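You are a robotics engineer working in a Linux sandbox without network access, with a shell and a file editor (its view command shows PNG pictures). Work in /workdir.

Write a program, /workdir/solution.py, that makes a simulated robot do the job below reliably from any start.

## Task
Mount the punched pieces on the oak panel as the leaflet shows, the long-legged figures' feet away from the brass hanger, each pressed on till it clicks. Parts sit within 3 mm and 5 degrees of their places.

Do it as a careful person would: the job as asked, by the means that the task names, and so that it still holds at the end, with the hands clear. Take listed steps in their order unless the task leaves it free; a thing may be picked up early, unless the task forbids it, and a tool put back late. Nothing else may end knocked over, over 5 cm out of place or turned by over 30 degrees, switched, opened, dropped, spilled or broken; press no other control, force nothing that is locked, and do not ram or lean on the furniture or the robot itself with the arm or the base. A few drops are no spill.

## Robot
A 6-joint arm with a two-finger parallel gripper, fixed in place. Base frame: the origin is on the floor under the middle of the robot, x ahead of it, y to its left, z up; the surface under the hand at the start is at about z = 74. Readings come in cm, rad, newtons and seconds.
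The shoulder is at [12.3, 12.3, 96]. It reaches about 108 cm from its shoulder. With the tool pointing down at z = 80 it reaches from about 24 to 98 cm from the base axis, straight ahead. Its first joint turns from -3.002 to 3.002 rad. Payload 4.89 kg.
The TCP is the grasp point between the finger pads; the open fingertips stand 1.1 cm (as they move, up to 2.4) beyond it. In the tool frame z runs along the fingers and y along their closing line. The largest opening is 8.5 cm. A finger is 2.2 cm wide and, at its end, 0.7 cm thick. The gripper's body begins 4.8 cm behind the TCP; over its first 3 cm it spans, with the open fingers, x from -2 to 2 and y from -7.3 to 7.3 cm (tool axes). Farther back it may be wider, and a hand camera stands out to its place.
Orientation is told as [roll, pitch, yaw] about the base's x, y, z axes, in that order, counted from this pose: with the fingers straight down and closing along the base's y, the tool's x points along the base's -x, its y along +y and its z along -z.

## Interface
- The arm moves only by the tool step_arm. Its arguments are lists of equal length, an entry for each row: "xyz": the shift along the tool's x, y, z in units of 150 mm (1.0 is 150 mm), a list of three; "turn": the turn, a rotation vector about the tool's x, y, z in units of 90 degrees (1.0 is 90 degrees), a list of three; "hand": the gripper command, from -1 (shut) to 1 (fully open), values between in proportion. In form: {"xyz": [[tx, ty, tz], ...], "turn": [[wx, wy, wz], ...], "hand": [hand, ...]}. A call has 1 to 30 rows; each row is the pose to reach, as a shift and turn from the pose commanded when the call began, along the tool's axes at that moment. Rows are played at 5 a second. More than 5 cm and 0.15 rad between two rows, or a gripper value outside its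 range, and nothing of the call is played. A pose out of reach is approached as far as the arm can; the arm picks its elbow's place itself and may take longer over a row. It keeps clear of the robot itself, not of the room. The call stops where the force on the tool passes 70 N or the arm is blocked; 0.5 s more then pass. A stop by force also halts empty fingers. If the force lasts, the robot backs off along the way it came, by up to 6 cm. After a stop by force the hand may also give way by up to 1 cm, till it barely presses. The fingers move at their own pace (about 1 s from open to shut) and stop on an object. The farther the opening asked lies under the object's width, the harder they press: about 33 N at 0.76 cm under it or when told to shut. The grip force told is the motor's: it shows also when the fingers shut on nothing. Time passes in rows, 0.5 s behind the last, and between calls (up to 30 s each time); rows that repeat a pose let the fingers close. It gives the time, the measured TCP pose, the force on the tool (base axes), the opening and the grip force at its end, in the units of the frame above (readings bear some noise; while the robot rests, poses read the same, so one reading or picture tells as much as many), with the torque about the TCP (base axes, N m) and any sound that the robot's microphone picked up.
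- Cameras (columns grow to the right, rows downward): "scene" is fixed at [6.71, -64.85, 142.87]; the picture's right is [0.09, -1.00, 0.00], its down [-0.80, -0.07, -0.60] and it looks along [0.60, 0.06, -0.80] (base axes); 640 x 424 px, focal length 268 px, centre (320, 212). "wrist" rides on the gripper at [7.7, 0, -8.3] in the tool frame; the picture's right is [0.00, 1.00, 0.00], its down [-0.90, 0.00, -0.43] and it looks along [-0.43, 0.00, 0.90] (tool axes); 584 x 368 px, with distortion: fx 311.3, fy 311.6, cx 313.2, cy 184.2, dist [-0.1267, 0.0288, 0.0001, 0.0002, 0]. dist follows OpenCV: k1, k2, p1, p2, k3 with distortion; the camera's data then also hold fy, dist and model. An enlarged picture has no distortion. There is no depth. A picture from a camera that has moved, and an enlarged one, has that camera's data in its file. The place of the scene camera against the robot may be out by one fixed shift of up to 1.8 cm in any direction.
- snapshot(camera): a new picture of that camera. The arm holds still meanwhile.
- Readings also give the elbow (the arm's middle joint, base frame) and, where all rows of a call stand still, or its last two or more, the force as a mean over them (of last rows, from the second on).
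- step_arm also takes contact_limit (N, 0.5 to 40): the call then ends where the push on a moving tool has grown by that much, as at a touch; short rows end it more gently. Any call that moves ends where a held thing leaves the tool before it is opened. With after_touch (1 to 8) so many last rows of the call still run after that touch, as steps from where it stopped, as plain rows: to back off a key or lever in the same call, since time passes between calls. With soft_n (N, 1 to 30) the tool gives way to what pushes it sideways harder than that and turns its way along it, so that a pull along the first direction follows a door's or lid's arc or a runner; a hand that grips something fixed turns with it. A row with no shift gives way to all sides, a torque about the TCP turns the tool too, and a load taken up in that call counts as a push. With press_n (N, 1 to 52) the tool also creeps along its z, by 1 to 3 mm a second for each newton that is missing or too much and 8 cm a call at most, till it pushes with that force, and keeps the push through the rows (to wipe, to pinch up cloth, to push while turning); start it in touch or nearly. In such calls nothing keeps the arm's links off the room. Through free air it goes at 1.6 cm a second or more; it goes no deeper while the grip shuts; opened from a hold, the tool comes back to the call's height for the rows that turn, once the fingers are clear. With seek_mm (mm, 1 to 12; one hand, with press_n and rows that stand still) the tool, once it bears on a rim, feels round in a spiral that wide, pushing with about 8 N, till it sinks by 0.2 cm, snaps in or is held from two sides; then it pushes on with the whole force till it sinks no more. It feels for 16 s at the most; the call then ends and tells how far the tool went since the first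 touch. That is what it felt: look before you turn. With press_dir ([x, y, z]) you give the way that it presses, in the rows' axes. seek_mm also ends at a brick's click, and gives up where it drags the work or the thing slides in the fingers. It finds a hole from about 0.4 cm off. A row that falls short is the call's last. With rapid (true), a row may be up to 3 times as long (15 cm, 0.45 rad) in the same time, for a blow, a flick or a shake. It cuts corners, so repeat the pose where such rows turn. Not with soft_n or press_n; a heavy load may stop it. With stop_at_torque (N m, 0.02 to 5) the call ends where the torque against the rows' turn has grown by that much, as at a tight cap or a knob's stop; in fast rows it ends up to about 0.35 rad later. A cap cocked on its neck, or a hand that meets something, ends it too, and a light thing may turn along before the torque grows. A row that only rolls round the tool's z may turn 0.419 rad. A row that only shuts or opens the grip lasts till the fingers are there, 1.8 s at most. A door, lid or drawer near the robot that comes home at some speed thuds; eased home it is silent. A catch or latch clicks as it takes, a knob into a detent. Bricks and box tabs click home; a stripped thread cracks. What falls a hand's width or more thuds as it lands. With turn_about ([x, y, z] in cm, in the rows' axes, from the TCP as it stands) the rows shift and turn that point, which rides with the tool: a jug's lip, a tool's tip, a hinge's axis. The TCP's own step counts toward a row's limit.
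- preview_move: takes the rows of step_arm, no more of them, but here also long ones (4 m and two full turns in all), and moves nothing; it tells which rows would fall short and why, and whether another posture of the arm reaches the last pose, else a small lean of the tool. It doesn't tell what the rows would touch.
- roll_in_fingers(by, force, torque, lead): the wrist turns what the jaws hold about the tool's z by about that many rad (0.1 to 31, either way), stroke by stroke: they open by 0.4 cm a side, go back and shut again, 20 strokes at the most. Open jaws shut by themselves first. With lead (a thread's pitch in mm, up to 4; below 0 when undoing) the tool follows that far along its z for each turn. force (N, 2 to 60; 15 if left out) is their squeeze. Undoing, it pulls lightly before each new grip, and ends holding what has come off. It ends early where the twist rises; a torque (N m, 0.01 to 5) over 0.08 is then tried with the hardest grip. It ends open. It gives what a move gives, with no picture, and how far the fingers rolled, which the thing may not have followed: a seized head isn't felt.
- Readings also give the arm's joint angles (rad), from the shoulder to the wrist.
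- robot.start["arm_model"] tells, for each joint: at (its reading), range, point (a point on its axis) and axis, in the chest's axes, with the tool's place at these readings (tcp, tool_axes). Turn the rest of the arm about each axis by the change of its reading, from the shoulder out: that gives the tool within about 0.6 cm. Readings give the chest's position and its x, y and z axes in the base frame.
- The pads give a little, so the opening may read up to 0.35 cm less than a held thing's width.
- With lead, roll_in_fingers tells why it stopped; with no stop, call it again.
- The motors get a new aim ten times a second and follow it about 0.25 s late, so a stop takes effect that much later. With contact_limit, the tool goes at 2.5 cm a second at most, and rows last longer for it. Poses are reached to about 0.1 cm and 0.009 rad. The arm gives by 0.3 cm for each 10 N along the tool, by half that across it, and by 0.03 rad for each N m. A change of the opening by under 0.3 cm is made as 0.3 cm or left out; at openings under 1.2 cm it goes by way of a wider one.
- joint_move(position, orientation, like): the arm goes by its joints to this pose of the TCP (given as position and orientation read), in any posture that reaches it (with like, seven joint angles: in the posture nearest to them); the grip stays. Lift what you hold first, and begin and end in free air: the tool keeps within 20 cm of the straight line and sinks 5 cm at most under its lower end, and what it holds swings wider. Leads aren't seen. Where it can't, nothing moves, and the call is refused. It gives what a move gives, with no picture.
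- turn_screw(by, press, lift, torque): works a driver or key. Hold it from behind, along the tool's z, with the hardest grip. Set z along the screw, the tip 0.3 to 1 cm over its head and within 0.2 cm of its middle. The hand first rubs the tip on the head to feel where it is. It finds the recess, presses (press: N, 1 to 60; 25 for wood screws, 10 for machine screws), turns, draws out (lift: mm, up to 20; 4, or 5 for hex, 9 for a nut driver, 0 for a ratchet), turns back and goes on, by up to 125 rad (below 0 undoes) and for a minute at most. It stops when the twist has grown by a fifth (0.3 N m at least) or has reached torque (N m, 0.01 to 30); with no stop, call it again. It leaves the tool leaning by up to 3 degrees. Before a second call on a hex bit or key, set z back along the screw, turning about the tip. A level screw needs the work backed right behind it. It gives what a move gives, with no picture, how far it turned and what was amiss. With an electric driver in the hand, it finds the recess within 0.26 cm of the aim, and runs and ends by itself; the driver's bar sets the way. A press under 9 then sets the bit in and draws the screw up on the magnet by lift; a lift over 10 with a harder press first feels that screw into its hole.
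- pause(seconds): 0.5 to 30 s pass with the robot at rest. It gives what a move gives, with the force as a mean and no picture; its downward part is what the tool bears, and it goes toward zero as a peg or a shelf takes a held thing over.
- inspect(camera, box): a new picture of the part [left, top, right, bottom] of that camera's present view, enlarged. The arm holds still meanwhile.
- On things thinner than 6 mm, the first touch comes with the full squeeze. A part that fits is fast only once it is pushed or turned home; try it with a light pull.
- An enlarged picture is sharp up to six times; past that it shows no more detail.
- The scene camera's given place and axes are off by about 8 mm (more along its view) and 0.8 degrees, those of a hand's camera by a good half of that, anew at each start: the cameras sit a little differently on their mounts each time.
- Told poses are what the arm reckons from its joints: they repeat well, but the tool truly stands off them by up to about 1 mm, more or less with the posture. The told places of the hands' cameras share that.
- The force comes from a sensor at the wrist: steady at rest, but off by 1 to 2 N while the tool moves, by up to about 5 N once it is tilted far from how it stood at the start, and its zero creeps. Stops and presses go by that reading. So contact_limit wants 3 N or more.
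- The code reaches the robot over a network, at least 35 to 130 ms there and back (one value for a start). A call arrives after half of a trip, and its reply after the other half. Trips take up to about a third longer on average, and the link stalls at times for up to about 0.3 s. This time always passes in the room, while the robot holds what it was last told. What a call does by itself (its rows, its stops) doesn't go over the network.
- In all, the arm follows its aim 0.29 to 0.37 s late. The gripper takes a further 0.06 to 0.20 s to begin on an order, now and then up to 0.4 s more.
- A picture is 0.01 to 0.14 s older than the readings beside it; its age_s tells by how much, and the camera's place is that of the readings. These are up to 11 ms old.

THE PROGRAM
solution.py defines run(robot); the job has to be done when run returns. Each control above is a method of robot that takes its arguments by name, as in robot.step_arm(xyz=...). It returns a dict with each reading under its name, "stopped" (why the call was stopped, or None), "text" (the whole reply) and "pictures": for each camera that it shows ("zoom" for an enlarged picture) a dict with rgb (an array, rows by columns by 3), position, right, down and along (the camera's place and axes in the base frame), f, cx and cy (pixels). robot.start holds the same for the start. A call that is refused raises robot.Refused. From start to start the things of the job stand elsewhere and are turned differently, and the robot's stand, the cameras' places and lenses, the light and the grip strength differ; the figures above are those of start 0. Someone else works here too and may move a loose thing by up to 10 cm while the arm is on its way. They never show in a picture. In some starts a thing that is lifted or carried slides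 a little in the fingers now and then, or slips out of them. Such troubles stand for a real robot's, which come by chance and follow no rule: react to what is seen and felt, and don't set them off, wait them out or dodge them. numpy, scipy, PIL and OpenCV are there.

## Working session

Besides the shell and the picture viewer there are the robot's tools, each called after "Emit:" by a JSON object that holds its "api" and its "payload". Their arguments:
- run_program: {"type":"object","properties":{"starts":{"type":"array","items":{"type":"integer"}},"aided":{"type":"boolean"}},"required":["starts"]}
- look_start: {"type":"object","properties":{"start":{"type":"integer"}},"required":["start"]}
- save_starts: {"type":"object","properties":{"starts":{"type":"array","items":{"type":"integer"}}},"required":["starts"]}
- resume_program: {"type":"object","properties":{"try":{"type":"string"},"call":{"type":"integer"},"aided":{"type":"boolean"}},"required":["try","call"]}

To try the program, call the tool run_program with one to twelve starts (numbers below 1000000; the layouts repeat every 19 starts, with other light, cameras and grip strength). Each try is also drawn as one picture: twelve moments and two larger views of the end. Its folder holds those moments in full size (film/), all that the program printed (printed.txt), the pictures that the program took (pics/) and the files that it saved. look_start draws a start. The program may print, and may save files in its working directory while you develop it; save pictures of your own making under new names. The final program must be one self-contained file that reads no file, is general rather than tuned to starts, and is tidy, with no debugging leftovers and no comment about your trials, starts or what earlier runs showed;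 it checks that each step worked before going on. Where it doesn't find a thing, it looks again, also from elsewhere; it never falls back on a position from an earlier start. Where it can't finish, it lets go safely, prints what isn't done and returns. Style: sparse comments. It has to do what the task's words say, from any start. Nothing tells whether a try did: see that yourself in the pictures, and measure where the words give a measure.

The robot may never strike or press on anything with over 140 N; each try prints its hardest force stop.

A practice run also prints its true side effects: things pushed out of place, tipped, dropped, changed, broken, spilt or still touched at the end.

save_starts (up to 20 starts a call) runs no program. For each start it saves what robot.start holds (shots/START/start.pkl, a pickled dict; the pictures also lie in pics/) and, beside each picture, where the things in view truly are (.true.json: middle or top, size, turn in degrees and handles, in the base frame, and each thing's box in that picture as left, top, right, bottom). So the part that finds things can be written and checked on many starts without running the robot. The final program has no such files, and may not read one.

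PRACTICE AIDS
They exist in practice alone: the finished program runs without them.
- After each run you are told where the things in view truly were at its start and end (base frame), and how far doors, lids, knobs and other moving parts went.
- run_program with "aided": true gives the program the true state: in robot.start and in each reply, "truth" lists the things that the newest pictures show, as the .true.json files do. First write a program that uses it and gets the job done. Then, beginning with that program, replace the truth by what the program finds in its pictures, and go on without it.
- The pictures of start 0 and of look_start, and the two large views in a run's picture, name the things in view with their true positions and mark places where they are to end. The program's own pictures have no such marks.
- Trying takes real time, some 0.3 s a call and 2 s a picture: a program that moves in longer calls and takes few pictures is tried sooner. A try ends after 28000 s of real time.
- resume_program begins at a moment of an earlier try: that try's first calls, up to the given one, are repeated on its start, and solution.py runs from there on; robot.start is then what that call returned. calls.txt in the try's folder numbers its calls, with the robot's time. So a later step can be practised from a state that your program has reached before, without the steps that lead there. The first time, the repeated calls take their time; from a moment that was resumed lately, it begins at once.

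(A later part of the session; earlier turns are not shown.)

```bash
cd /workdir && ls && wc -l src/* && cat src/a_model.py src/c_arm.py
```

```text
ba0.py
build.sh
cal1.npy
col0.py
dump.py
ed.py
lib0.py
mont.py
off0.py
pat0.py
pat1.npy
pat10.npy
pat11.npy
pat12.npy
pat2.npy
pat3.npy
pat7.npy
pat8.npy
pat9.npy
pics
pk.py
runs
shots
solution.py
src
start0
t1.py
t2.py
  203 src/a_model.py
  301 src/b_vision.py
  100 src/c_arm.py
  447 src/d_job.py
   32 src/dev.py
   89 src/x_job.py
 1172 total
"""Mounts the twelve punched pieces on the oak panel, in the leaflet's order.

Lengths are in cm, poses are 4 x 4 matrices in the base frame. A piece's frame lies in the middle
of its stitched face, x along it (toward a figure's head). The panel's frame lies in the middle of
its floor, x toward the hanger. The mat's frame lies on its top, x away from the robot.
"""
import itertools

import cv2
import numpy as np
from scipy.optimize import least_squares
from scipy.spatial.transform import Rotation


# ---------------------------------------------------------------- geometry

def pose(xyz=(0, 0, 0), turn=(0, 0, 0)):
    T = np.eye(4)
    T[:3, :3] = cv2.Rodrigues(np.array(turn, float))[0]
    T[:3, 3] = xyz
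    return T


def shift(x=0.0, y=0.0, z=0.0):
    return pose((x, y, z))


def level(xyz, yaw):
    return pose(xyz, (0, 0, yaw))


def pitched(angle):
    return pose(turn=(0, angle, 0))


def rolled(angle):
    return pose(turn=(angle, 0, 0))


def apply(T, points):
    return np.asarray(points, float) @ T[:3, :3].T + T[:3, 3]


def turn_of(T):
    return Rotation.from_matrix(T[:3, :3]).as_rotvec()


def yaw_of(T):
    return np.arctan2(T[1, 0] - T[0, 1], T[0, 0] + T[1, 1])


def tilt_of(T):
    return np.arccos(np.clip(T[2, 2], -1, 1))


def apart(A, B):
    return np.linalg.norm(A[:2, 3] - B[:2, 3])


def wrap(angle):
    return (angle + np.pi) % (2 * np.pi) - np.pi


def ticks(half, step):
    n = int(half / step + 1e-6)
    return np.arange(-n, n + 1) * step


def grid(half_x, half_y, step):
    x, y = np.meshgrid(ticks(half_x, step), ticks(half_y, step))
    return np.dstack([x, y, 0 * x])


def box(xs, ys, zs):
    return np.array(list(itertools.product(xs, ys, zs)), float)


def clearance(points, T, corners):
    """How far each point lies outside the box with these corners in frame T."""
    q = apply(inv(T), points)
    return np.maximum(corners.min(0) - q, q - corners.max(0)).max(-1)


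def blur(image, sigma):
    return cv2.GaussianBlur(np.asarray(image, np.float32), (0, 0), sigma)


inv = np.linalg.inv
HALF_TURN = level((0, 0, 0), np.pi)
DOWN = pitched(np.pi)


# ---------------------------------------------------------------- the kit

STITCH = 0.18
# The figures' stitches: one word of 30 bits for each row, from the foot end to the head end.
HORNED_ROWS = """0 0 0 80 f003e0 1f003f0 3f803f0 7f803f8 7f003f8 fe080dc e01c01c 1c01c01c 1c01e01c
1c03e018 1c03e038 1e03e078 f03e0f0 783e1e0 3c1e3c0 1f9cf80 ffff00 7ffe00 1ff800 1e780 bffc0 3ff9e0
dffe60 e7f9a0 dff6e0 f1e340 67ffe0 7fffe0 7fffe0 fc41f0 1f0e078 3e0f03c 3c0f03c 780f01e 701f81e
601f80e e01f81e e00f01e e00f01c e0073fc 7f063f8 7f007f8 7f807f0 3f007f0 1f003e0 400000 0 0 0"""
LEGGED_ROWS = """0 c1e00 163100 222100 622100 222300 3a2e00 62800 62800 63800""" + " 63000" * 18 + """
63018 6023018 6033018 703f03c f03f07c 783f0fc 7c3f9f8 7fffff8 7fffff8 3fffff8 1fffff0 ffffe0 3ff700
f000 1f800 1f800 1f800 1f800 1f800 1f000 1f000 e000 e000 4000 0"""


def figure_stitches(rows):
    return np.array([[int(word, 16) >> (29 - bit) & 1 for word in rows.split()] for bit in range(30)])


def ladder_stitches():
    stitches = np.ones((14, 53))
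    stitches[3:11, np.isin(np.arange(53) % 13, (2, 3, 6, 7, 10, 11))] = 0
    stitches[[2, 11]] = 0
    return stitches


def border_stitches():
    across, along = np.mgrid[:12, :105]
    return abs((along + 2) % 12 - 6) + abs(across - 5.5) > 5


class Kind:
    """A sort of piece: its size, its yarn's pattern and its places on the panel."""

    def __init__(self, name, size, yarn, contrast, stitches, places, place_yaw=0.0, peg=3.0, grip_depth=0.9):
        self.name, self.yarn, self.contrast, self.peg, self.grip_depth = name, yarn, contrast, peg, grip_depth
        self.length, self.width, self.height = size
        self.stitches = np.float32(stitches)
        self.directed = yarn == "white"
        self.places = [level((x, y, self.height), place_yaw) for x, y in places]

    def pattern(self, points):
        fine = blur(np.kron(self.stitches, np.ones((6, 6))), 1)
        at = np.float32(points[..., :2] / (STITCH / 6) + (np.array(fine.shape[::-1]) - 1) / 2)
        return cv2.remap(fine, at, None, cv2.INTER_LINEAR)

    def shade(self, rgb):
        """Brightness, scaled so that the yarn stands out by about one."""
        return rgb @ np.float32((0.3, 0.59, 0.11)) / self.contrast

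    def face(self, step, margin=-0.22):
        return grid(self.length / 2 + margin, self.width / 2 + margin, step)

    def corners(self, margin=0.0):
        x, y = self.length / 2 + margin, self.width / 2 + margin
        return box((-x, x), (-y, y), (-self.height, 0))


class Piece:
    """A loose piece, as last seen."""

    def __init__(self, kind, T, quality):
        self.kind, self.pose, self.quality = kind, T, quality


ROWS = (4.825, -4.825)
KINDS = [
    Kind("diamond border", (18.75, 2.15, 1.8), "red", -130, border_stitches(),
         [(10.8, 0), (-10.8, 0)], np.pi / 2, peg=7.0),
    Kind("red ladder strip", (9.45, 2.5, 1.8), "red", 25, ladder_stitches(),
         [(x, y) for x in ROWS for y in (8.15, -8.15)]),
    Kind("yellow ladder strip", (9.45, 2.5, 1.8), "yellow", 90, ladder_stitches(),
         [(x, 0) for x in ROWS]),
    Kind("horned figure block", (9.45, 5.35, 3.4), "white", 160, figure_stitches(HORNED_ROWS),
         [(ROWS[0], 4.075), (ROWS[0], -4.075)], grip_depth=1.3),
    Kind("long-legged figure block", (9.45, 5.35, 3.0), "white", 160, figure_stitches(LEGGED_ROWS),
         [(ROWS[1], 4.075), (ROWS[1], -4.075)], grip_depth=1.0),
]
PEGS = np.array([apply(place, (side * kind.peg, 0, 0.28 - kind.height))
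                 for kind in KINDS for place in kind.places for side in (-1, 1)])
PANEL_HALF = np.array([13.4, 10.9])
PANEL_FLOOR, RIM_HEIGHT, RIM_WIDTH = 1.6, 0.7, 1.3
MAT_HALF = np.array([18.5, 48.0])
MAT_TOP = 74.6


CAMERA, SIGHT = np.array([7.7, 0.0, -8.3]), np.array([-0.43, 0.0, 0.903])


def fingertip(gap):
    """How far the fingertips stand beyond the TCP."""
    return np.interp(gap, (0, 2.3, 3.6, 5.4, 6.6, 8.5), (2.34, 2.38, 2.28, 1.99, 1.71, 1.1))


def hand_boxes(gap):
    tip, y = fingertip(gap), gap / 2 - 0.03
    pad = box((-1.15, 1.15), (y, y + 0.8), (tip - 4, tip + 0.05))
    back = box((-0.8, 0.8), (y, y + 1.5), (tip - 4, tip - 0.3))
    knuckle = box((-1.5, 1.5), (y, y + 2.0), (tip - 7, tip - 3.1))
    link = np.vstack([box((-0.9, 0.9), (y + 1, y + 3.9), (tip - 3.4,)), box((-1.2, 1.2), (3, 7.6), (-6,))])
    return [part * (1, side, 1) for part in (pad, back, knuckle, link) for side in (-1, 1)]


def hand_outline(gap):
    """Outermost points of the fingers, the gripper's body, the camera and the wrist."""
    tip, y = fingertip(gap), gap / 2
    return np.vstack([box((-1.1, 0, 1.1), (-y - 0.7, y + 0.7), (tip,)),
                      box((-0.7, 0.7), (-y - 1.4, y + 1.4), (tip - 1,)),
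                      box((-1, 1), (-y - 3.8, y + 3.8), (tip - 3.6,)),
                      box((-2, 2), (-7, 7), (-5,)), box((-4, 4), (-4, 4), (-8,)),
                      box((6.5, 10), (-2.5, 2.5), (-7,)), box((-7, 7), (-7, 7), (-22,))])


# ---------------------------------------------------------------- moving

class Failed(Exception):
    pass


class Arm:
    SHOULDER = np.array([6.0, 0.0, 96.0])
    SIDESTEP, STRETCH, WRIST, HAND = 13.4, 81.0, 10.0, 24.2
    TWIST_LIMIT = 3.02
    GIVE = 0.028

    def __init__(self, robot):
        self.robot = robot
        self.opening = 8.5
        self.clicks = 0
        self.read(robot.start)

    def read(self, reply):
        turn = Rotation.from_euler("xyz", reply["orientation"]).as_rotvec()
        self.tool = pose(reply["position"], turn) @ DOWN
        self.gap = reply["finger_gap"]
        self.force = np.array(reply.get("mean force", reply["wrist_force"]))
        self.clicks += any(sound in reply["text"] for sound in ("snap", "click"))
        return not reply["stopped"] and "out of reach" not in reply["text"]

    def heading(self, point):
        x, y = point[:2] - self.SHOULDER[:2]
        return np.arctan2(y, x) - np.arcsin(min(1, self.SIDESTEP / np.hypot(x, y)))

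    def twist(self, tool):
        """About how far the last joint is turned from the middle of its range."""
        return wrap(yaw_of(tool @ DOWN) - self.heading(apply(tool, (0, 0, -self.HAND))))

    def reaches(self, tool):
        wrist = apply(tool, (0, 0, -self.HAND))
        plane = level(self.SHOULDER, self.heading(wrist))
        out, _, up = apply(inv(plane), wrist)
        lean = np.arctan2(tool[:3, 2] @ plane[:3, 0], -tool[2, 2])
        span = np.hypot(out - self.WRIST * np.cos(lean), up - self.WRIST * np.sin(lean))
        return out > 15 and span < self.STRETCH and abs(self.twist(tool)) < self.TWIST_LIMIT

    def play(self, path, **options):
        """Runs through the poses; False if the arm was stopped or fell short."""
        for start in range(0, len(path), 30):
            rows = [inv(self.tool) @ T for T in path[start:start + 30]]
            reply = self.robot.step_arm(xyz=[(row[:3, 3] / 15).tolist() for row in rows],
                                        turn=[(turn_of(row) / (np.pi / 2)).tolist() for row in rows],
                                        hand=[float(np.clip(self.opening / 4.25 - 1, -1, 1))] * len(rows), **options)
            if not self.read(reply):
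                return False
        return True

    def line(self, start, goal, step=3.5):
        """Poses along a straight line that keep the last joint within its range."""
        def parts(tool):
            upright = tool @ DOWN
            yaw = self.heading(apply(tool, (0, 0, -self.HAND))) + self.twist(tool)
            return np.r_[tool[:3, 3], turn_of(upright @ level((0, 0, 0), -yaw)), yaw]

        a, b = parts(start), parts(goal)
        rows = 1 + int(max(np.linalg.norm((b - a)[:3]) / step, np.linalg.norm((b - a)[3:]) / 0.125))
        return [pose(v[:3], v[3:6]) @ level((0, 0, 0), v[6]) @ DOWN for v in np.linspace(a, b, rows + 1)[1:]]

    def move(self, *goals, step=3.5, rest=2):
        path = []
        for start, goal in zip((self.tool,) + goals, goals):
            path += self.line(start, goal, step)
        return self.play(path + path[-1:] * rest)

    def travel(self, goal, height):
        """Goes to the goal, crossing over at no less than the height."""
        def raised(tool):
            return [shift(z=height - tool[2, 3]) @ tool] if tool[2, 3] < height - 0.3 else []
        return self.move(*raised(self.tool), *raised(goal), goal)

    def settle(self, goal):
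        for _ in range(4):
            error = inv(self.tool) @ goal
            if abs(error[:2, 3]).max() < 0.06 and abs(turn_of(error)[2]) < 0.0055:
                break
            self.move(goal, rest=1)

    def feel(self, goal, limit, step=0.4):
        """Goes slowly toward the goal; False if it touches something first."""
        return self.play(self.line(self.tool, goal, step), contact_limit=limit)

    def press(self, force, rows, **options):
        return self.play([self.tool] * rows, press_n=force, press_dir=(-self.tool[2, :3]).tolist(), **options)

    def ease(self):
        """Takes back the push that the arm's give has stored."""
        if self.force[2] > 4:
            self.move(shift(z=self.GIVE * self.force[2]) @ self.tool, rest=0)

    def grip(self, opening, rows=4):
        self.opening = opening
        self.play([self.tool] * rows)
```

```bash
cd /workdir && cat src/b_vision.py
```

```text
# ---------------------------------------------------------------- seeing

class View:
    """A picture with its camera's pose; mount corrects the told pose."""

    def __init__(self, picture, mount=np.eye(4)):
        self.picture = picture
        self.rgb = np.float32(picture["rgb"])
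        axes = np.array([picture["right"], picture["down"], picture["along"]], float).T
        self.told = pose(picture["position"], Rotation.from_matrix(axes).as_rotvec())
        self.camera = self.told @ mount
        self.clear = np.zeros(self.rgb.shape[:2], np.uint8)
        self.clear[2:-2, 2:-2] = 1

    def project(self, points):
        p = self.picture
        q = apply(inv(self.camera), points)
        depth = np.maximum(q[..., 2], 0.2 * np.linalg.norm(q, axis=-1))
        x, y = q[..., 0] / depth, q[..., 1] / depth
        k1, k2, p1, p2, k3 = p.get("dist", np.zeros(5))
        r = x * x + y * y
        s = np.maximum(1 + r * (k1 + r * (k2 + r * k3)), 0.5)
        u = (x * s + 2 * p1 * x * y + p2 * (r + 2 * x * x)) * p["f"] + p["cx"] - 0.5
        v = (y * s + p1 * (r + 2 * y * y) + 2 * p2 * x * y) * p.get("fy", p["f"]) + p["cy"] - 0.5
        return np.float32(np.clip(np.stack([u, v], -1), -9000, 9000))

    def cover(self, corners):
        cv2.fillConvexPoly(self.clear, cv2.convexHull(np.int32(self.project(corners).round())), 0)

    def sample(self, points):
        """Colours at a 2-D array of points, and whether each one is in sight."""
        at = self.project(points)
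        return cv2.remap(self.rgb, at, None, cv2.INTER_LINEAR), cv2.remap(self.clear, at, None, cv2.INTER_NEAREST) > 0


def yarn_strength(rgb, yarn):
    r, g, b = np.moveaxis(rgb, -1, 0)
    if yarn == "red":
        return np.maximum(r - 1.7 * np.maximum(g, b), 0) / 70
    if yarn == "yellow":
        return np.maximum(np.minimum(r, g) - 1.8 * b, 0) / 60
    return np.maximum(2 * rgb.min(-1) - rgb.max(-1), 0) / 170


def is_teal(rgb):
    r, g, b = np.moveaxis(rgb, -1, 0)
    return (g > 1.25 * r + 3) & (b > 1.2 * r + 3) & (b < 1.22 * g)


def is_oak(rgb):
    r, g, b = np.moveaxis(rgb, -1, 0)
    return (r > 1.1 * g) & (r < 1.65 * g) & (g > 1.2 * b) & (g < 2.4 * b) & (r > 50)


def peaks(image, seen, template, turns, count, floor):
    """The best matches of a turning template: (score, offset from the middle in px, angle)."""
    size = int(np.hypot(*template.shape)) | 1
    middle = (np.array(template.shape[::-1]) - 1) / 2
    image = np.float32(np.where(seen, image, template.mean()))
    best, angles = np.full(image.shape, -1.0), np.zeros(image.shape)
    for angle in turns:
        R = level((0, 0, 0), angle)[:2, :2]
        warp = np.c_[R, size // 2 - R @ middle]
        mask = cv2.warpAffine(np.ones_like(template), warp, (size, size), flags=cv2.INTER_NEAREST)
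        kernel = cv2.warpAffine(template, warp, (size, size), borderMode=cv2.BORDER_REPLICATE)
        mask /= mask.sum()
        kernel -= (kernel * mask).sum()
        kernel *= mask / np.sqrt((kernel ** 2 * mask).sum())
        match, mean, square = (cv2.filter2D(a, -1, k, borderType=cv2.BORDER_CONSTANT)
                               for a, k in ((image, kernel), (image, mask), (image ** 2, mask)))
        score = match / np.sqrt(np.maximum(square - mean ** 2, 0) + 0.01)
        angles[score > best] = angle
        best = np.maximum(best, score)
    found = []
    while len(found) < count and best.max() > floor:
        row, col = np.unravel_index(best.argmax(), best.shape)
        found.append((best[row, col], np.array([col, row]) - np.array(best.shape[::-1]) // 2, angles[row, col]))
        spot = ((float(col), float(row)), (1.3 * template.shape[1], 1.0 * template.shape[0]),
                np.degrees(angles[row, col]))
        cv2.fillConvexPoly(best, np.int32(cv2.boxPoints(spot)), -1)
    return found


def snap_piece(view, kind, guesses, reach):
    """Of several rough poses, each slid within reach, the one that shows the pattern best."""
    step = 0.12
    template = blur(kind.pattern(kind.face(step)), 1.0)
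    template -= template.mean()
    ones = np.ones_like(template)
    area = grid(kind.length / 2 + reach[0], kind.width / 2 + reach[1], step)
    best = (-1.0, guesses[0])
    for guess in guesses:
        rgb, seen = view.sample(apply(guess, area))
        seen = np.float32(seen)
        image = blur(kind.shade(rgb) * seen, 0.5) / (blur(seen, 0.5) + 1e-3) * seen
        n, t, i, ii, it = (cv2.matchTemplate(a, k, cv2.TM_CCORR) for a, k in (
            (seen, ones), (seen, template), (image, ones), (image ** 2, ones), (image, template)))
        n = np.maximum(n, 1)
        score = (it - i * t / n) / np.sqrt((np.maximum(ii - i * i / n, 0) + 0.01 * n) * (template ** 2).sum())
        row, col = np.unravel_index(score.argmax(), score.shape)
        if score[row, col] > best[0]:
            x, y = (np.array([col, row]) - np.array(score.shape[::-1]) // 2) * step
            best = (score[row, col], guess @ shift(x, y))
    return best


def fit_piece(view, kind, guess):
    """Aligns the pattern in all six freedoms: (pose, correlation, share of the face in sight)."""
    step = 0.06
    face = kind.face(step)
    pattern = kind.pattern(face)
    x, y = face[..., 0], face[..., 1]
    T, match, share = guess, 0.0, 0.0
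    for sigma in (2.5, 2.5, 2.0, 2.0) + (1.5,) * 6:
        rgb, seen = view.sample(apply(T, face))
        share = seen.mean()
        eye = apply(inv(T), view.camera[:3, 3])
        if share < 0.3 or eye[2] < 3:
            return guess, 0.0, share
        norm = blur(seen, sigma) + 1e-4
        softness = 0.6 * np.linalg.norm(eye) / view.picture["f"] / step
        image = blur(kind.shade(rgb) * seen, sigma) / norm
        model = blur(blur(pattern, softness) * seen, sigma) / norm
        use = seen & (norm > 0.8)
        gy, gx = np.gradient(model, step)
        gz = (gx * (x - eye[0]) + gy * (y - eye[1])) / eye[2]
        light = np.stack([model, model * x, model * y, 1 + 0 * x, x, y], -1)[use]
        gain = np.linalg.lstsq(light, image[use], rcond=None)[0]
        if gain[0] < 0.1:
            return guess, 0.0, share
        error = (image[use] - light @ gain) / gain[0]
        match = 1 / np.sqrt(1 + error.var() / model[use].var())
        J = np.hstack([-np.stack([gx, gy, gz, gz * y, -gz * x, gy * x - gx * y], -1)[use], light])
        weighted = J.T / (1 + (error / 0.25) ** 2)
        damping = np.diag([1, 1, 1, 20, 20, 20] + [1e-3] * 6)
        change = np.linalg.solve(weighted @ J + damping, weighted @ error)
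        T = T @ pose(change[:3], change[3:6])
    if np.average(yarn_strength(rgb, kind.yarn), weights=pattern * seen + 1e-9) < 0.25:
        match = 0.0
    return T, match, share


def track_piece(view, kind, guesses, reach):
    score, T = snap_piece(view, kind, guesses, reach)
    return fit_piece(view, kind, T) if score > 0.4 else (T, 0.0, 0.0)


def find_pieces(view, kind, centre, radius, ground):
    """The pieces of a kind that lie face up around centre: [(pose, quality)]."""
    step = 0.3
    plane = shift(centre[0], centre[1], ground + kind.height + 0.5)
    half = radius + kind.length / 2
    rgb, seen = view.sample(apply(plane, grid(step * int(half / step), step * int(half / step), step / 3)))
    image = blur(yarn_strength(rgb, kind.yarn) * seen, 3)[::3, ::3]
    outline = kind.face(step, 0.0 if kind.directed else 0.7)[-1, -1]
    template = blur(kind.pattern(grid(outline[0], outline[1], step / 3)), 3)[::3, ::3]
    turns = np.arange(0, 2 * np.pi if kind.directed else np.pi, 1.1 / kind.length)
    eye = view.camera[:3, 3]
    found = []
    for _, offset, angle in peaks(image, seen[::3, ::3], template, turns, len(kind.places) + 4, 0.5):
        spot = apply(plane, (*(offset * step), 0))
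        rise = (eye - spot) / (eye - spot)[2]
        fits = [track_piece(view, kind, [level(spot + rise * z, angle + flip) @ pitched(slope)
                                         for z in (-0.5, 1.2, 2.9) for slope in ticks(0.21, 0.07)], (2.5, 0.8))
                for flip in ((0, np.pi) if kind.directed else (0,))]
        T, match, share = max(fits, key=lambda fit: fit[1])
        if match > 0.85 and share > 0.55 and tilt_of(T) < 0.9 and -2 < T[2, 3] - ground - kind.height < 7:
            found.append((T, match * share))
    return found


def find_mat(views):
    """The mat's frame from all the teal that the views show, or None."""
    step = 0.5
    area = apply(shift(z=MAT_TOP), grid(140, 140, step))
    teal = np.zeros(area.shape[:2], np.uint8)
    for view in views:
        rgb, seen = view.sample(area)
        teal |= is_teal(rgb) & seen
    teal = cv2.morphologyEx(teal, cv2.MORPH_OPEN, np.ones((3, 3)))
    count, labels, stats, centres = cv2.connectedComponentsWithStats(teal)
    if count < 2:
        return None
    sizes = stats[:, cv2.CC_STAT_AREA] * step ** 2
    largest = 1 + sizes[1:].argmax()
    parts = [k for k in range(1, count)
             if sizes[k] > 150 and np.linalg.norm(centres[k] - centres[largest]) * step < 80]
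    if not parts:
        return None
    centre, size, angle = cv2.minAreaRect(np.float32(area[np.isin(labels, parts)][:, :2]))
    mat = level((*centre, MAT_TOP), np.radians(angle + (90 if size[0] > size[1] else 0)))
    return mat if mat[:2, 0] @ mat[:2, 3] > 0 else mat @ HALF_TURN


def find_panel(view, centre, radius, ground):
    """The panel's rough pose, either way round, from its oak rim; or None."""
    step = 0.5
    plane = shift(centre[0], centre[1], ground + PANEL_FLOOR + RIM_HEIGHT)
    rgb, seen = view.sample(apply(plane, grid(radius + 18, radius + 18, step)))
    outside = (abs(grid(*(PANEL_HALF + 2.5), step)[..., :2]) - PANEL_HALF).max(-1)
    template = blur(np.where(outside > 0, 0, np.where(outside > -RIM_WIDTH, 1, 0.5)), 1)
    image = blur(np.where(is_oak(rgb), 1, np.where(is_teal(rgb), 0, 0.3)), 1)
    for _, offset, angle in peaks(image, seen, template, np.arange(0, np.pi, 0.04), 1, 0.45):
        return plane @ level((*(offset * step), -RIM_HEIGHT), angle)
    return None


def hanger_side(view, panel):
    """Above zero if the brass hanger shows at the panel's +x end, below zero if at the other."""
    def brass(end):
        shares = []
        for z in (-1.4, -0.7, 0.0):
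            rgb, seen = view.sample(apply(end @ shift(PANEL_HALF[0] + 1.3, 0, z), grid(0.9, 1.4, 0.1)))
            shares.append(np.mean((yarn_strength(rgb, "yellow") > 0.2) & seen))
        return max(shares)
    return brass(panel) - brass(panel @ HALF_TURN)


def panel_marks(view, panel, mounted, reach):
    """Sightings of mounted pieces, pegs and outline: rows of (ray, point and direction of a line)."""
    marks = []
    to_camera = inv(view.camera) @ panel

    def note(found, point, direction):
        ray = apply(to_camera, found)
        marks.append(np.r_[ray / np.linalg.norm(ray), point, direction])

    clear = view.clear.copy()
    for kind, place in sorted(mounted, key=lambda piece: -piece[0].height):
        T, match, share = track_piece(view, kind, [panel @ place], (reach, reach))
        if match > 0.85 and share > 0.45:
            for point in ((-2, 0, 0), (2, 0, 0)):
                for direction in ((1, 0, 0), (0, 1, 0)):
                    note(apply(inv(panel) @ T, point), apply(place, point), direction)
        view.cover(apply(panel @ place, kind.corners()))

    patch = grid(reach + 0.35, reach + 0.35, 0.04)
    for peg in PEGS:
        rgb, seen = view.sample(apply(panel, peg + patch))
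        rgb = blur(rgb, 1.2)
        if seen.all() and is_oak(rgb).mean() > 0.6:
            blue = rgb[..., 2] / (rgb[..., 0] + 5)
            brass = np.clip((np.median(blue) - blue - 0.06) / 0.08, 0, 1) * (rgb[..., 0] < 2.2 * rgb[..., 1])
            core = patch.reshape(-1, 3)[blur(brass, 4).argmax()]
            brass *= np.linalg.norm(patch - core, axis=-1) < 0.55
            if 0.08 < brass.sum() * 0.04 ** 2 < 0.6:
                found = peg + np.average(patch.reshape(-1, 3), 0, brass.ravel())
                note(found, peg, (1, 0, 0))
                note(found, peg, (0, 1, 0))

    eye = apply(inv(panel), view.camera[:3, 3])
    across = grid(reach + 0.3, 0.3, 0.04)
    for axis, side in itertools.product((0, 1), (-1, 1)):
        out, along = np.eye(3)[axis] * side, np.eye(3)[1 - axis]
        z = RIM_HEIGHT if eye @ out < PANEL_HALF[axis] else -PANEL_FLOOR
        for s in ticks(PANEL_HALF[1 - axis] - 0.8, 1.25):
            if axis == 0 and abs(s) < 3:
                continue
            point = out * PANEL_HALF[axis] + along * s + (0, 0, z)
            rgb, seen = view.sample(apply(panel, point + across[..., :1] * out + across[..., 1:2] * along))
            line = blur(rgb, 1.0).mean(0)
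            fall = -np.gradient(line[:, 0] - line[:, 2])
            k = 6 + fall[6:-6].argmax()
            if seen.all() and is_oak(line[k - 6]) and is_teal(line[k + 6]) and fall[k] > 0:
                weight = np.maximum(fall[k - 5:k + 6] - 0.5 * fall[k], 0)
                note(point + out * np.average(across[0, k - 5:k + 6, 0], weights=weight), point, along)
    view.clear = clear
    return np.reshape(marks, (-1, 9))


def mark_errors(marks, camera, panel):
    """How far each sighting passes from its line, in cm."""
    T = inv(panel) @ camera
    normal = np.cross(marks[:, :3] @ T[:3, :3].T, marks[:, 6:])
    return ((marks[:, 3:6] - T[:3, 3]) * normal).sum(1) / np.linalg.norm(normal, axis=1)


def fit_panel(views, panel, mounted, mount, reaches, calibrate=False):
    """Refines the panel's pose and, to calibrate, the camera's mount: (panel, mount, support)."""
    spread = np.array([2, 2, 0.3, 0.3, 0.003, 0.003] + [0.5] * 3 + [0.01] * 3 if calibrate else [2, 2, 0.02, 0.3])
    support = 0
    for reach in reaches:
        marks = [panel_marks(view, panel, mounted, reach) for view in views]

        def unpack(v):
            v = np.r_[v * spread, np.zeros(12 - len(v))]
            return panel @ pose(v[:3], (v[4], v[5], v[3])), mount @ pose(v[6:9], v[9:])

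        def errors(v):
            T, M = unpack(v)
            return np.concatenate([mark_errors(m, view.told @ M, T) / 0.04 for m, view in zip(marks, views)] + [v])

        best = least_squares(errors, 0 * spread, loss="soft_l1").x
        panel, mount = unpack(least_squares(errors, best, loss="cauchy").x)
        for view in views:
            view.camera = view.told @ mount
        good = [m[abs(mark_errors(m, view.camera, panel)) < 0.15] for m, view in zip(marks, views)]
        support = min(g[:, 6:8].sum(0).min() * (len(g) > 0.6 * len(m)) for g, m in zip(good, marks))
    return panel, mount, support
```

```bash
cd /workdir && cat src/d_job.py
```

```text
# ---------------------------------------------------------------- the job

HOVER = 4.2


class Job:
    def __init__(self, robot):
        self.robot = robot
        self.arm = Arm(robot)
        self.mount = np.eye(4)
        self.ground = MAT_TOP
        self.mat = self.panel = None
        self.loose = []
        self.mounted = []
        self.held = None

    # -------- looking

    def look(self):
        view = View(self.robot.snapshot(camera="wrist")["pictures"]["wrist"], self.mount)
        for corners in hand_boxes(self.arm.gap):
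            view.cover(apply(self.arm.tool, corners))
        return view

    def look_at(self, spot, distance, twist=0.0, lean=0.25):
        point = np.r_[spot[:2], self.ground + 2]
        back = DOWN @ shift(*-(CAMERA + SIGHT * distance))
        for pitch in np.arange(lean, -0.7, -0.05):
            tool = level(point, self.arm.heading(point)) @ pitched(pitch) @ level((0, 0, 0), twist) @ back
            if self.arm.reaches(tool) and self.intrusion(tool, 8.5) == 0:
                if not self.held:
                    self.arm.opening = 8.5
                self.arm.travel(tool, self.ground + 12)
                break
        return self.look()

    def find_workplace(self):
        """Finds the mat and the panel roughly, by the fixed camera or else by the hand's."""
        def views():
            yield View(self.robot.start["pictures"]["scene"])
            for angle in (-0.4, -1.0, 0.2, 0.8, -1.5):
                self.arm.travel(level((0, 0, 115), angle) @ shift(50) @ DOWN, 115)
                yield View(self.robot.snapshot(camera="scene")["pictures"]["scene"])
                yield self.look()

        seen = []
        for view in views():
            seen.append(view)
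            self.mat = find_mat(seen)
            if self.mat is not None:
                self.panel = find_panel(view, self.mat[:2, 3], 30, self.ground)
                if self.panel is not None:
                    return
        raise Failed("the mat with the oak panel was not found")

    def locate_panel(self):
        """Finds the panel anew from above, with its hanger."""
        near = level(self.panel[:3, 3], self.arm.heading(self.panel[:3, 3]))
        for x, y, twist in ((0, 0, 0), (6, 0, 0), (0, 10, 0.8), (0, -10, -0.8), (-8, 0, 0), (0, 22, 0), (0, -22, 0)):
            view = self.look_at(apply(near, (x + 6 * bool(self.held), y, 0)), 33, twist, 0.4)
            if self.held:
                view.cover(apply(self.arm.tool @ self.held[1], self.held[0].corners(0.2)))
            rough = find_panel(view, apply(near, (x, y, 0)), 16, self.ground)
            if rough is None:
                continue
            panel, _, support = fit_panel([view], rough, [], self.mount, (1.5, 0.8, 0.4))
            side = hanger_side(view, panel)
            print("locate", fmt(rough), fmt(panel), support, side)  #D
            if support >= 6 and abs(side) > 0.25:
                self.panel = panel if side > 0 else panel @ HALF_TURN
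                return view
        raise Failed("the oak panel with its hanger was not found")

    def calibrate(self):
        """Measures the camera's mount and the panel together, from several sides."""
        for _ in range(3):
            views = [self.locate_panel()]
            views += [self.look_at(self.panel[:2, 3], 21, twist, lean)
                      for twist, lean in ((1.6, 0), (0, -0.1), (-1.6, 0))]
            panel, mount, support = fit_panel(views, self.panel, [], self.mount, (1.5, 0.8, 0.35), calibrate=True)
            print("calibrate", fmt(panel), fmt(mount), support)  #D
            if support >= 12:
                self.panel, self.mount, self.ground = panel, mount, panel[2, 3] - PANEL_FLOOR
                return views[0]
        raise Failed("the panel could not be measured")

    def note_pieces(self, view, kinds, centre, radius):
        def same(kind, A, B):
            return clearance(A[:3, 3], B, box(*np.outer((kind.length, kind.width, 2), (-0.7, 0.7)))) < 0

        for kind in kinds:
            for T, quality in find_pieces(view, kind, centre, radius, self.ground):
                if any(k is kind and same(kind, T, self.panel @ place) for k, place in self.mounted):
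                    continue
                twins = [p for p in self.loose if p.kind is kind and same(kind, T, p.pose)]
                if not twins:
                    self.loose.append(Piece(kind, T, quality))
                elif quality > twins[0].quality:
                    twins[0].pose, twins[0].quality = T, quality

    def survey(self, first):
        """Looks over the whole mat for the pieces and for the mat's own edges."""
        views = [first]
        self.note_pieces(first, KINDS, self.panel[:2, 3], 24)
        for y in (-20, -38, 20, 38):
            spot = apply(self.mat, (-1, y, 0))
            views.append(self.look_at(spot, 35))
            self.note_pieces(views[-1], KINDS, spot, 25)
        mat = find_mat(views)
        print("mat", fmt(self.mat), fmt(mat))  #D
        if mat is not None and apart(mat, self.mat) < 8:
            self.mat = mat
        for p in self.loose: print("loose", p.kind.name, fmt(p.pose), round(p.quality, 2))  #D

    def search(self, kind, near):
        """A loose piece of this kind; looks around near, and then all over the mat, if none is known."""
        spots = [(apply(self.mat, (x, y, 0)), twist)
                 for x, twist in ((0, 0.0), (13, 0.0), (-13, 0.7)) for y in ticks(44, 22)]
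        spots.sort(key=lambda spot: np.linalg.norm(spot[0][:2] - near[:2]))
        for spot, twist in spots:
            if any(p.kind is kind for p in self.loose):
                break
            self.note_pieces(self.look_at(spot, 29, twist), [kind], spot, 24)
        known = [p for p in self.loose if p.kind is kind]
        if not known:
            raise Failed(f"no {kind.name} was found lying face up")
        return max(known, key=lambda p: p.quality + self.over_panel(p.pose))

    def look_again(self, kind, spot):
        self.note_pieces(self.look_at(spot, 29), [kind], spot, 22)
        for p in self.loose: print("again", p.kind.name, fmt(p.pose), round(p.quality, 2)) if p.kind is kind else 0  #D

    # -------- planning

    def over_panel(self, T):
        return bool((abs(apply(inv(self.panel), T[:3, 3])[:2]) < PANEL_HALF + 2).all())

    def vacant(self, kind):
        return [place for place in kind.places if not any(place is taken for _, taken in self.mounted)]

    def obstacles(self):
        x, y = PANEL_HALF
        boxes = [box((-x, x), (-y, y), (-9, RIM_HEIGHT)), box((x, x + 2.3), (-1.6, 1.6), (-9, 0))]
        return ([(self.panel, corners) for corners in boxes]
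                + [(self.panel @ place, kind.corners()) for kind, place in self.mounted]
                + [(p.pose, p.kind.corners()) for p in self.loose])

    def intrusion(self, tool, gap):
        """How far the hand reaches into the room behind the mat where the leaflet leans."""
        x, y, z = apply(inv(self.mat) @ tool, hand_outline(gap)).T
        return max(0.0, np.minimum(x - MAT_HALF[0] - 2 - 0.5 * np.minimum(z, 27), np.minimum(36 - abs(y), 29 - z)).max())

    def seats(self, kind, in_hand):
        """The vacant places that the arm can serve with this hold: [(place, the piece's pose on the panel)]."""
        def fits(target):
            tool = self.panel @ target @ inv(in_hand)
            return (self.arm.reaches(shift(z=HOVER) @ tool) and self.intrusion(tool, kind.width) == 0
                    and abs(self.arm.twist(tool)) < self.arm.TWIST_LIMIT - 0.03)

        return [(place, target) for place in self.vacant(kind)
                for target in ([place] if kind.directed else [place, place @ HALF_TURN]) if fits(target)]

    def plan_grasp(self, kind, T):
        """The best (tool pose in the piece's frame, opening); it leans only where it has to."""
        arm = self.arm
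        near = [(frame, corners) for frame, corners in self.obstacles() if apart(frame, T) < 32]
        # A border is held off its middle, so that the camera sees one of its ends.
        usual = 1.8 if kind.length > 15 else 0.0
        offsets = (1.8, 2.8, 3.8) if usual else (0, -1, 1, -2, 2, -3, 3)
        upright = [(0.0, 0.0, skew) for skew in (0, -0.07, 0.07, -0.14, 0.14)]
        leaning = [(pitch, roll, 0.0) for pitch in ticks(0.8, 0.1) for roll in ticks(0.45, 0.075)]
        best = (np.inf, None, None)
        for leans in (upright, leaning):
            for (pitch, roll, skew), flip, offset in itertools.product(leans, (0, np.pi), offsets):
                opening = kind.width + 0.8 + 2.5 * abs(skew) + 1.5 * abs(roll)
                dip = 1.1 * abs(np.sin(pitch)) + (opening / 2 + 0.7) * abs(np.sin(roll))
                depth = min(kind.grip_depth + dip, kind.height - 0.25 - dip)
                hold = (level((0, 0, -depth), flip) @ level((-offset, 0, 0), skew) @ rolled(roll) @ pitched(pitch)
                        @ DOWN @ shift(z=-fingertip(kind.width)))
                tool = T @ hold
                cost = 4 * abs(pitch) + 12 * abs(roll) + 8 * abs(skew) + 0.25 * (offset - usual) ** 2
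                if cost > best[0] or depth < 0.3 or not all(
                        arm.reaches(P) for P in (shift(z=6) @ tool, tool, tool @ shift(z=-7))):
                    continue
                points = apply(tool, hand_outline(opening))
                cost += sum(8 * max(0, 0.2 - clearance(points, *thing).min()) for thing in near)
                cost += 3 * self.intrusion(tool, opening) + 0.3 * abs(arm.twist(tool))
                if cost < best[0] and (pitch or roll or not self.seats(kind, inv(hold @ level((0, 0, 0), skew)))):
                    cost += 3
                if cost < best[0]:
                    best = (cost, hold, opening)
                    _why = (round(cost, 2), pitch, roll, skew, flip, offset, round(depth, 2), round(self.intrusion(tool, opening), 1))  #D
            if best[0] < 4:
                break
        if best[1] is None:
            raise Failed(f"a {kind.name} lies out of reach")
        print("plan", *_why)  #D
        return best[1:]

    def free_spot(self, kind, in_hand):
        """A pose on the mat with room around it, where the held piece can be laid down."""
        arm, things = self.arm, self.obstacles()
        footprint = kind.face(0.5, 0.4).reshape(-1, 3) * (1, 1, 0) - (0, 0, kind.height)
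        best = (np.inf, None)
        for x, y, yaw in itertools.product(ticks(14, 2), ticks(42, 2), np.arange(8) * np.pi / 4):
            T = self.mat @ level((x, y, self.ground - MAT_TOP + kind.height), yaw)
            tool = T @ inv(in_hand)
            cost = 0.03 * apart(tool, arm.tool) + 0.3 * abs(arm.twist(tool) - arm.twist(arm.tool))
            cost += kind.directed * 2 * abs(abs(arm.twist(T @ DOWN)) - 1.2)
            if cost > best[0] or (abs(apply(inv(self.mat) @ T, kind.corners(0.5))[:, :2]) > MAT_HALF).any():
                continue
            if not all(arm.reaches(shift(z=9) @ P) and self.intrusion(P, 8.5) == 0 for P in (tool, T @ DOWN)):
                continue
            points = apply(T, footprint)
            room = min(clearance(points, frame, corners * (1, 1, 0) + box((0,) * 2, (0,) * 2, (-20, 20))).min()
                       for frame, corners in things)
            cost += 3 * max(0, 3 - room)
            if room > 0.3 and cost < best[0]:
                best = (cost, T)
        if best[1] is None:
            raise Failed(f"there is no room on the mat for a {kind.name}")
        return best[1]

    # -------- handling

    def holding(self):
        return self.held is not None and self.arm.gap > self.held[0].width - 0.5

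    def let_go(self):
        arm = self.arm
        arm.ease()
        arm.grip(arm.gap + 0.8, 2)
        arm.move(arm.tool @ shift(z=-2), shift(z=5) @ arm.tool @ shift(z=-2))
        self.held = None

    def pick(self, piece):
        """Takes up a loose piece; False if it is not there any more or does not stay in the fingers."""
        arm, kind, T = self.arm, piece.kind, piece.pose
        self.loose.remove(piece)
        hold, arm.opening = self.plan_grasp(kind, T)
        planned, height = T, 7.0
        arm.travel(T @ hold @ shift(z=-height), self.ground + 10)
        for _ in range(6):
            view = self.look()
            seen, match, share = track_piece(view, kind, [T @ level((0, 0, 0), a) for a in ticks(0.1, 0.05)],
                                             (kind.length / 3, 1.2))
            print("see", fmt(seen), round(match, 3), round(share, 2))  #D
            if match < 0.8 or share < 0.6:
                return False
            T = seen
            if apart(T, planned) > 0.7 or not arm.reaches(T @ hold):
                hold, arm.opening = self.plan_grasp(kind, T)
                planned, height = T, 7.0
            elif height < 7:
                break
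            else:
                height = 3.2
            arm.move(T @ hold @ shift(z=-height))
        else:
            return False
        if not arm.feel(T @ hold, 5) and (inv(arm.tool) @ T @ hold)[2, 3] > 0.4:
            arm.move(arm.tool @ shift(z=-4))
            return False
        arm.grip(kind.width - 1, 3)
        self.held = (kind, inv(arm.tool) @ T)
        if not self.holding() or arm.gap > kind.width + 0.7:
            arm.gap = max(arm.gap, kind.width)
            self.let_go()
            return False
        return True

    def measure_hold(self, view):
        """Sees how the piece sits in the fingers now."""
        kind, in_hand = self.held
        tool = self.arm.tool
        slope = np.arctan2(-in_hand[0, 2], -in_hand[2, 2])
        way = np.eye(4) if in_hand[0, 0] < 0 else HALF_TURN
        pinch = apply(inv(in_hand), (0, 0, fingertip(kind.width)))
        guesses = [tool @ in_hand] + [
            tool @ shift(z=fingertip(kind.width)) @ pitched(slope + a) @ DOWN @ way @ shift(-pinch[0], 0, z - pinch[2])
            for a in ticks(0.42, 0.06) for z in ticks(0.9, 0.3)]
        T, match, share = track_piece(view, kind, guesses, (0.8 if kind.length > 15 else 2.2, 0.2))
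        print("held", fmt(DOWN @ inv(tool) @ T), "was", fmt(DOWN @ in_hand), round(match, 3), round(share, 2))  #D
        if match < 0.72:
            return False
        self.held = (kind, inv(tool) @ T)
        view.cover(apply(T, kind.corners(0.1)))
        return True

    def carry(self, T):
        """Brings the held piece to the height of passage over pose T."""
        kind, in_hand = self.held
        tool = shift(z=self.panel[2, 3] + kind.height + HOVER - T[2, 3]) @ T @ inv(in_hand)
        return self.arm.travel(tool, tool[2, 3]) and self.holding()

    def lay_down(self):
        """Lays the held piece on a free part of the mat, to take it afresh from there."""
        arm, kind = self.arm, self.held[0]
        T = self.free_spot(*self.held)
        print("lay", fmt(T))  #D
        if not self.carry(T):
            return
        self.measure_hold(self.look())
        tool = T @ inv(self.held[1])
        if arm.feel(shift(z=0.8) @ tool, 4):
            arm.feel(shift(z=-1) @ tool, 4, 0.15)
        if self.holding():
            self.let_go()
            self.loose.append(Piece(kind, T, 2.0))

    def press_home(self, forces):
        arm = self.arm
        for force in forces:
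            if not arm.clicks:
                arm.press(force, 8)
        return arm.clicks > 0

    def insert(self):
        """Sets the held piece on its pegs and presses it on; gives its seat, or None if it is not on."""
        arm, kind = self.arm, self.held[0]
        chosen, misses = None, 0
        for _ in range(6):
            seats = self.seats(*self.held)
            if not seats:
                return None
            if chosen is None or not any(np.allclose(chosen[1], target) for _, target in seats):
                chosen = min(seats, key=lambda seat: 0.02 * apart(self.panel @ seat[1], arm.tool) + abs(
                    arm.twist(self.panel @ seat[1] @ inv(self.held[1])) - arm.twist(arm.tool)))
            target = chosen[1]
            if not self.carry(self.panel @ target):
                return None
            view = self.look()
            if not self.measure_hold(view) or not self.hold_is_fit():
                return None
            panel, _, support = fit_panel([view], self.panel, self.mounted, self.mount, (0.6, 0.35))
            print("panel", fmt(inv(self.panel) @ panel), support)  #D
            if support < 4 or apart(panel, self.panel) > 0.6:
                self.locate_panel()
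                continue
            self.panel = panel
            seat = panel @ target @ inv(self.held[1])
            if apart(seat, arm.tool) > 0.1 or np.linalg.norm(turn_of(inv(seat) @ arm.tool)) > 0.015:
                arm.move(shift(z=HOVER - 0.3) @ seat, rest=1)
            arm.clicks = 0
            if arm.feel(shift(z=1.0) @ seat, 4):
                arm.settle(shift(z=1.0) @ seat)
                print("near", fmt(inv(panel @ target) @ arm.tool @ self.held[1]))  #D
                arm.feel(shift(z=-0.2) @ seat, 4, 0.12)
            if not self.holding():
                return None
            print("touch", fmt(inv(panel @ target) @ arm.tool @ self.held[1]))  #D
            if misses and 0.38 < arm.tool[2, 3] - seat[2, 3] < 0.9:
                arm.press(12, 4, seek_mm=4)
            if arm.clicks or arm.tool[2, 3] - seat[2, 3] <= 0.38:
                self.press_home((22, 28))
                self.let_go()
                return chosen
            arm.move(shift(z=HOVER) @ seat)
            misses += 1
            if misses == 3:
                break
        return None

    def hold_is_fit(self):
        """Whether the fingers sit so that the piece can go onto its pegs between its neighbours."""
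        kind, in_hand = self.held
        tips = apply(inv(in_hand), box((-1.1, 1.1), (0,), (fingertip(kind.width),)))
        return (tilt_of(DOWN @ in_hand) < 0.25 and abs(tips[:, 0].mean()) < kind.peg + 0.3
                and 0.3 < -tips[:, 2].min() < kind.grip_depth + 0.45)

    def seated(self, kind, target):
        """The piece's pose against its place, as seen now; None if it does not lie there."""
        T, match, _ = track_piece(self.look(), kind, [self.panel @ target], (0.6, 0.4))
        error = inv(self.panel @ target) @ T
        print("seated", fmt(error), round(match, 3), self.arm.clicks)  #D
        return error if match > 0.8 and np.hypot(*error[:2, 3]) < 0.3 and abs(yaw_of(error)) < 0.07 else None

    def finish(self, kind, place, target):
        """Checks the piece on its place and, if it has not clicked, presses on it with the fingertips."""
        arm = self.arm
        error = self.seated(kind, target)
        if error is None and arm.clicks:
            self.locate_panel()
            error = self.seated(kind, target)
        if error is not None and not arm.clicks:
            arm.opening = 0.0
            for x in (0, -kind.peg, kind.peg):
                tool = self.panel @ target @ shift(x, 0, fingertip(0)) @ DOWN
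                tool = min((tool, tool @ HALF_TURN), key=lambda P: abs(arm.twist(P) - 0.3 * arm.twist(arm.tool)))
                arm.travel(shift(z=3) @ tool, tool[2, 3] + 3)
                arm.feel(shift(z=-0.2) @ tool, 4, 0.3)
                self.press_home((32,))
                arm.move(shift(z=7) @ tool)
                if arm.clicks:
                    break
            arm.grip(kind.width + 1)
            error = self.seated(kind, target)
        if error is not None and (arm.clicks or error[2, 3] < 0.08):
            self.mounted.append((kind, place))
            return True
        return False

    def mount_one(self, kind):
        arm = self.arm
        for _ in range(12):
            print("=====", kind.name, len(self.mounted))  #D
            piece = self.search(kind, arm.tool[:3, 3])
            if not self.pick(piece):
                self.look_again(kind, piece.pose[:3, 3])
                continue
            seat = self.insert() if tilt_of(DOWN @ self.held[1]) < 0.05 else None
            if seat and self.finish(kind, *seat):
                return
            if self.holding():
                self.lay_down()
                if not self.held:
                    continue
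            if self.holding():
                raise Failed(f"a {kind.name} could not be carried on")
            self.held = None
            self.look_again(kind, arm.tool[:3, 3])
        raise Failed(f"a {kind.name} did not go on in several tries")

    def work(self):
        self.find_workplace()
        self.survey(self.calibrate())
        for kind in KINDS:
            while self.vacant(kind):
                self.mount_one(kind)

    def withdraw(self):
        arm = self.arm
        if self.holding():
            arm.feel(shift(z=self.ground - arm.tool[2, 3]) @ arm.tool, 4)
            self.let_go()
        arm.move(shift(z=max(0, self.ground + 20 - arm.tool[2, 3])) @ arm.tool)


def run(robot):
    job = Job(robot)
    try:
        job.work()
    except (Failed, robot.Refused) as trouble:
        print(f"Stopped: {trouble}.")
    job.withdraw()
    missing = [f"{len(job.vacant(kind))} x {kind.name}" for kind in KINDS if job.vacant(kind)]
    print(f"Not mounted: {', '.join(missing)}." if missing else "All twelve pieces are mounted.")
```

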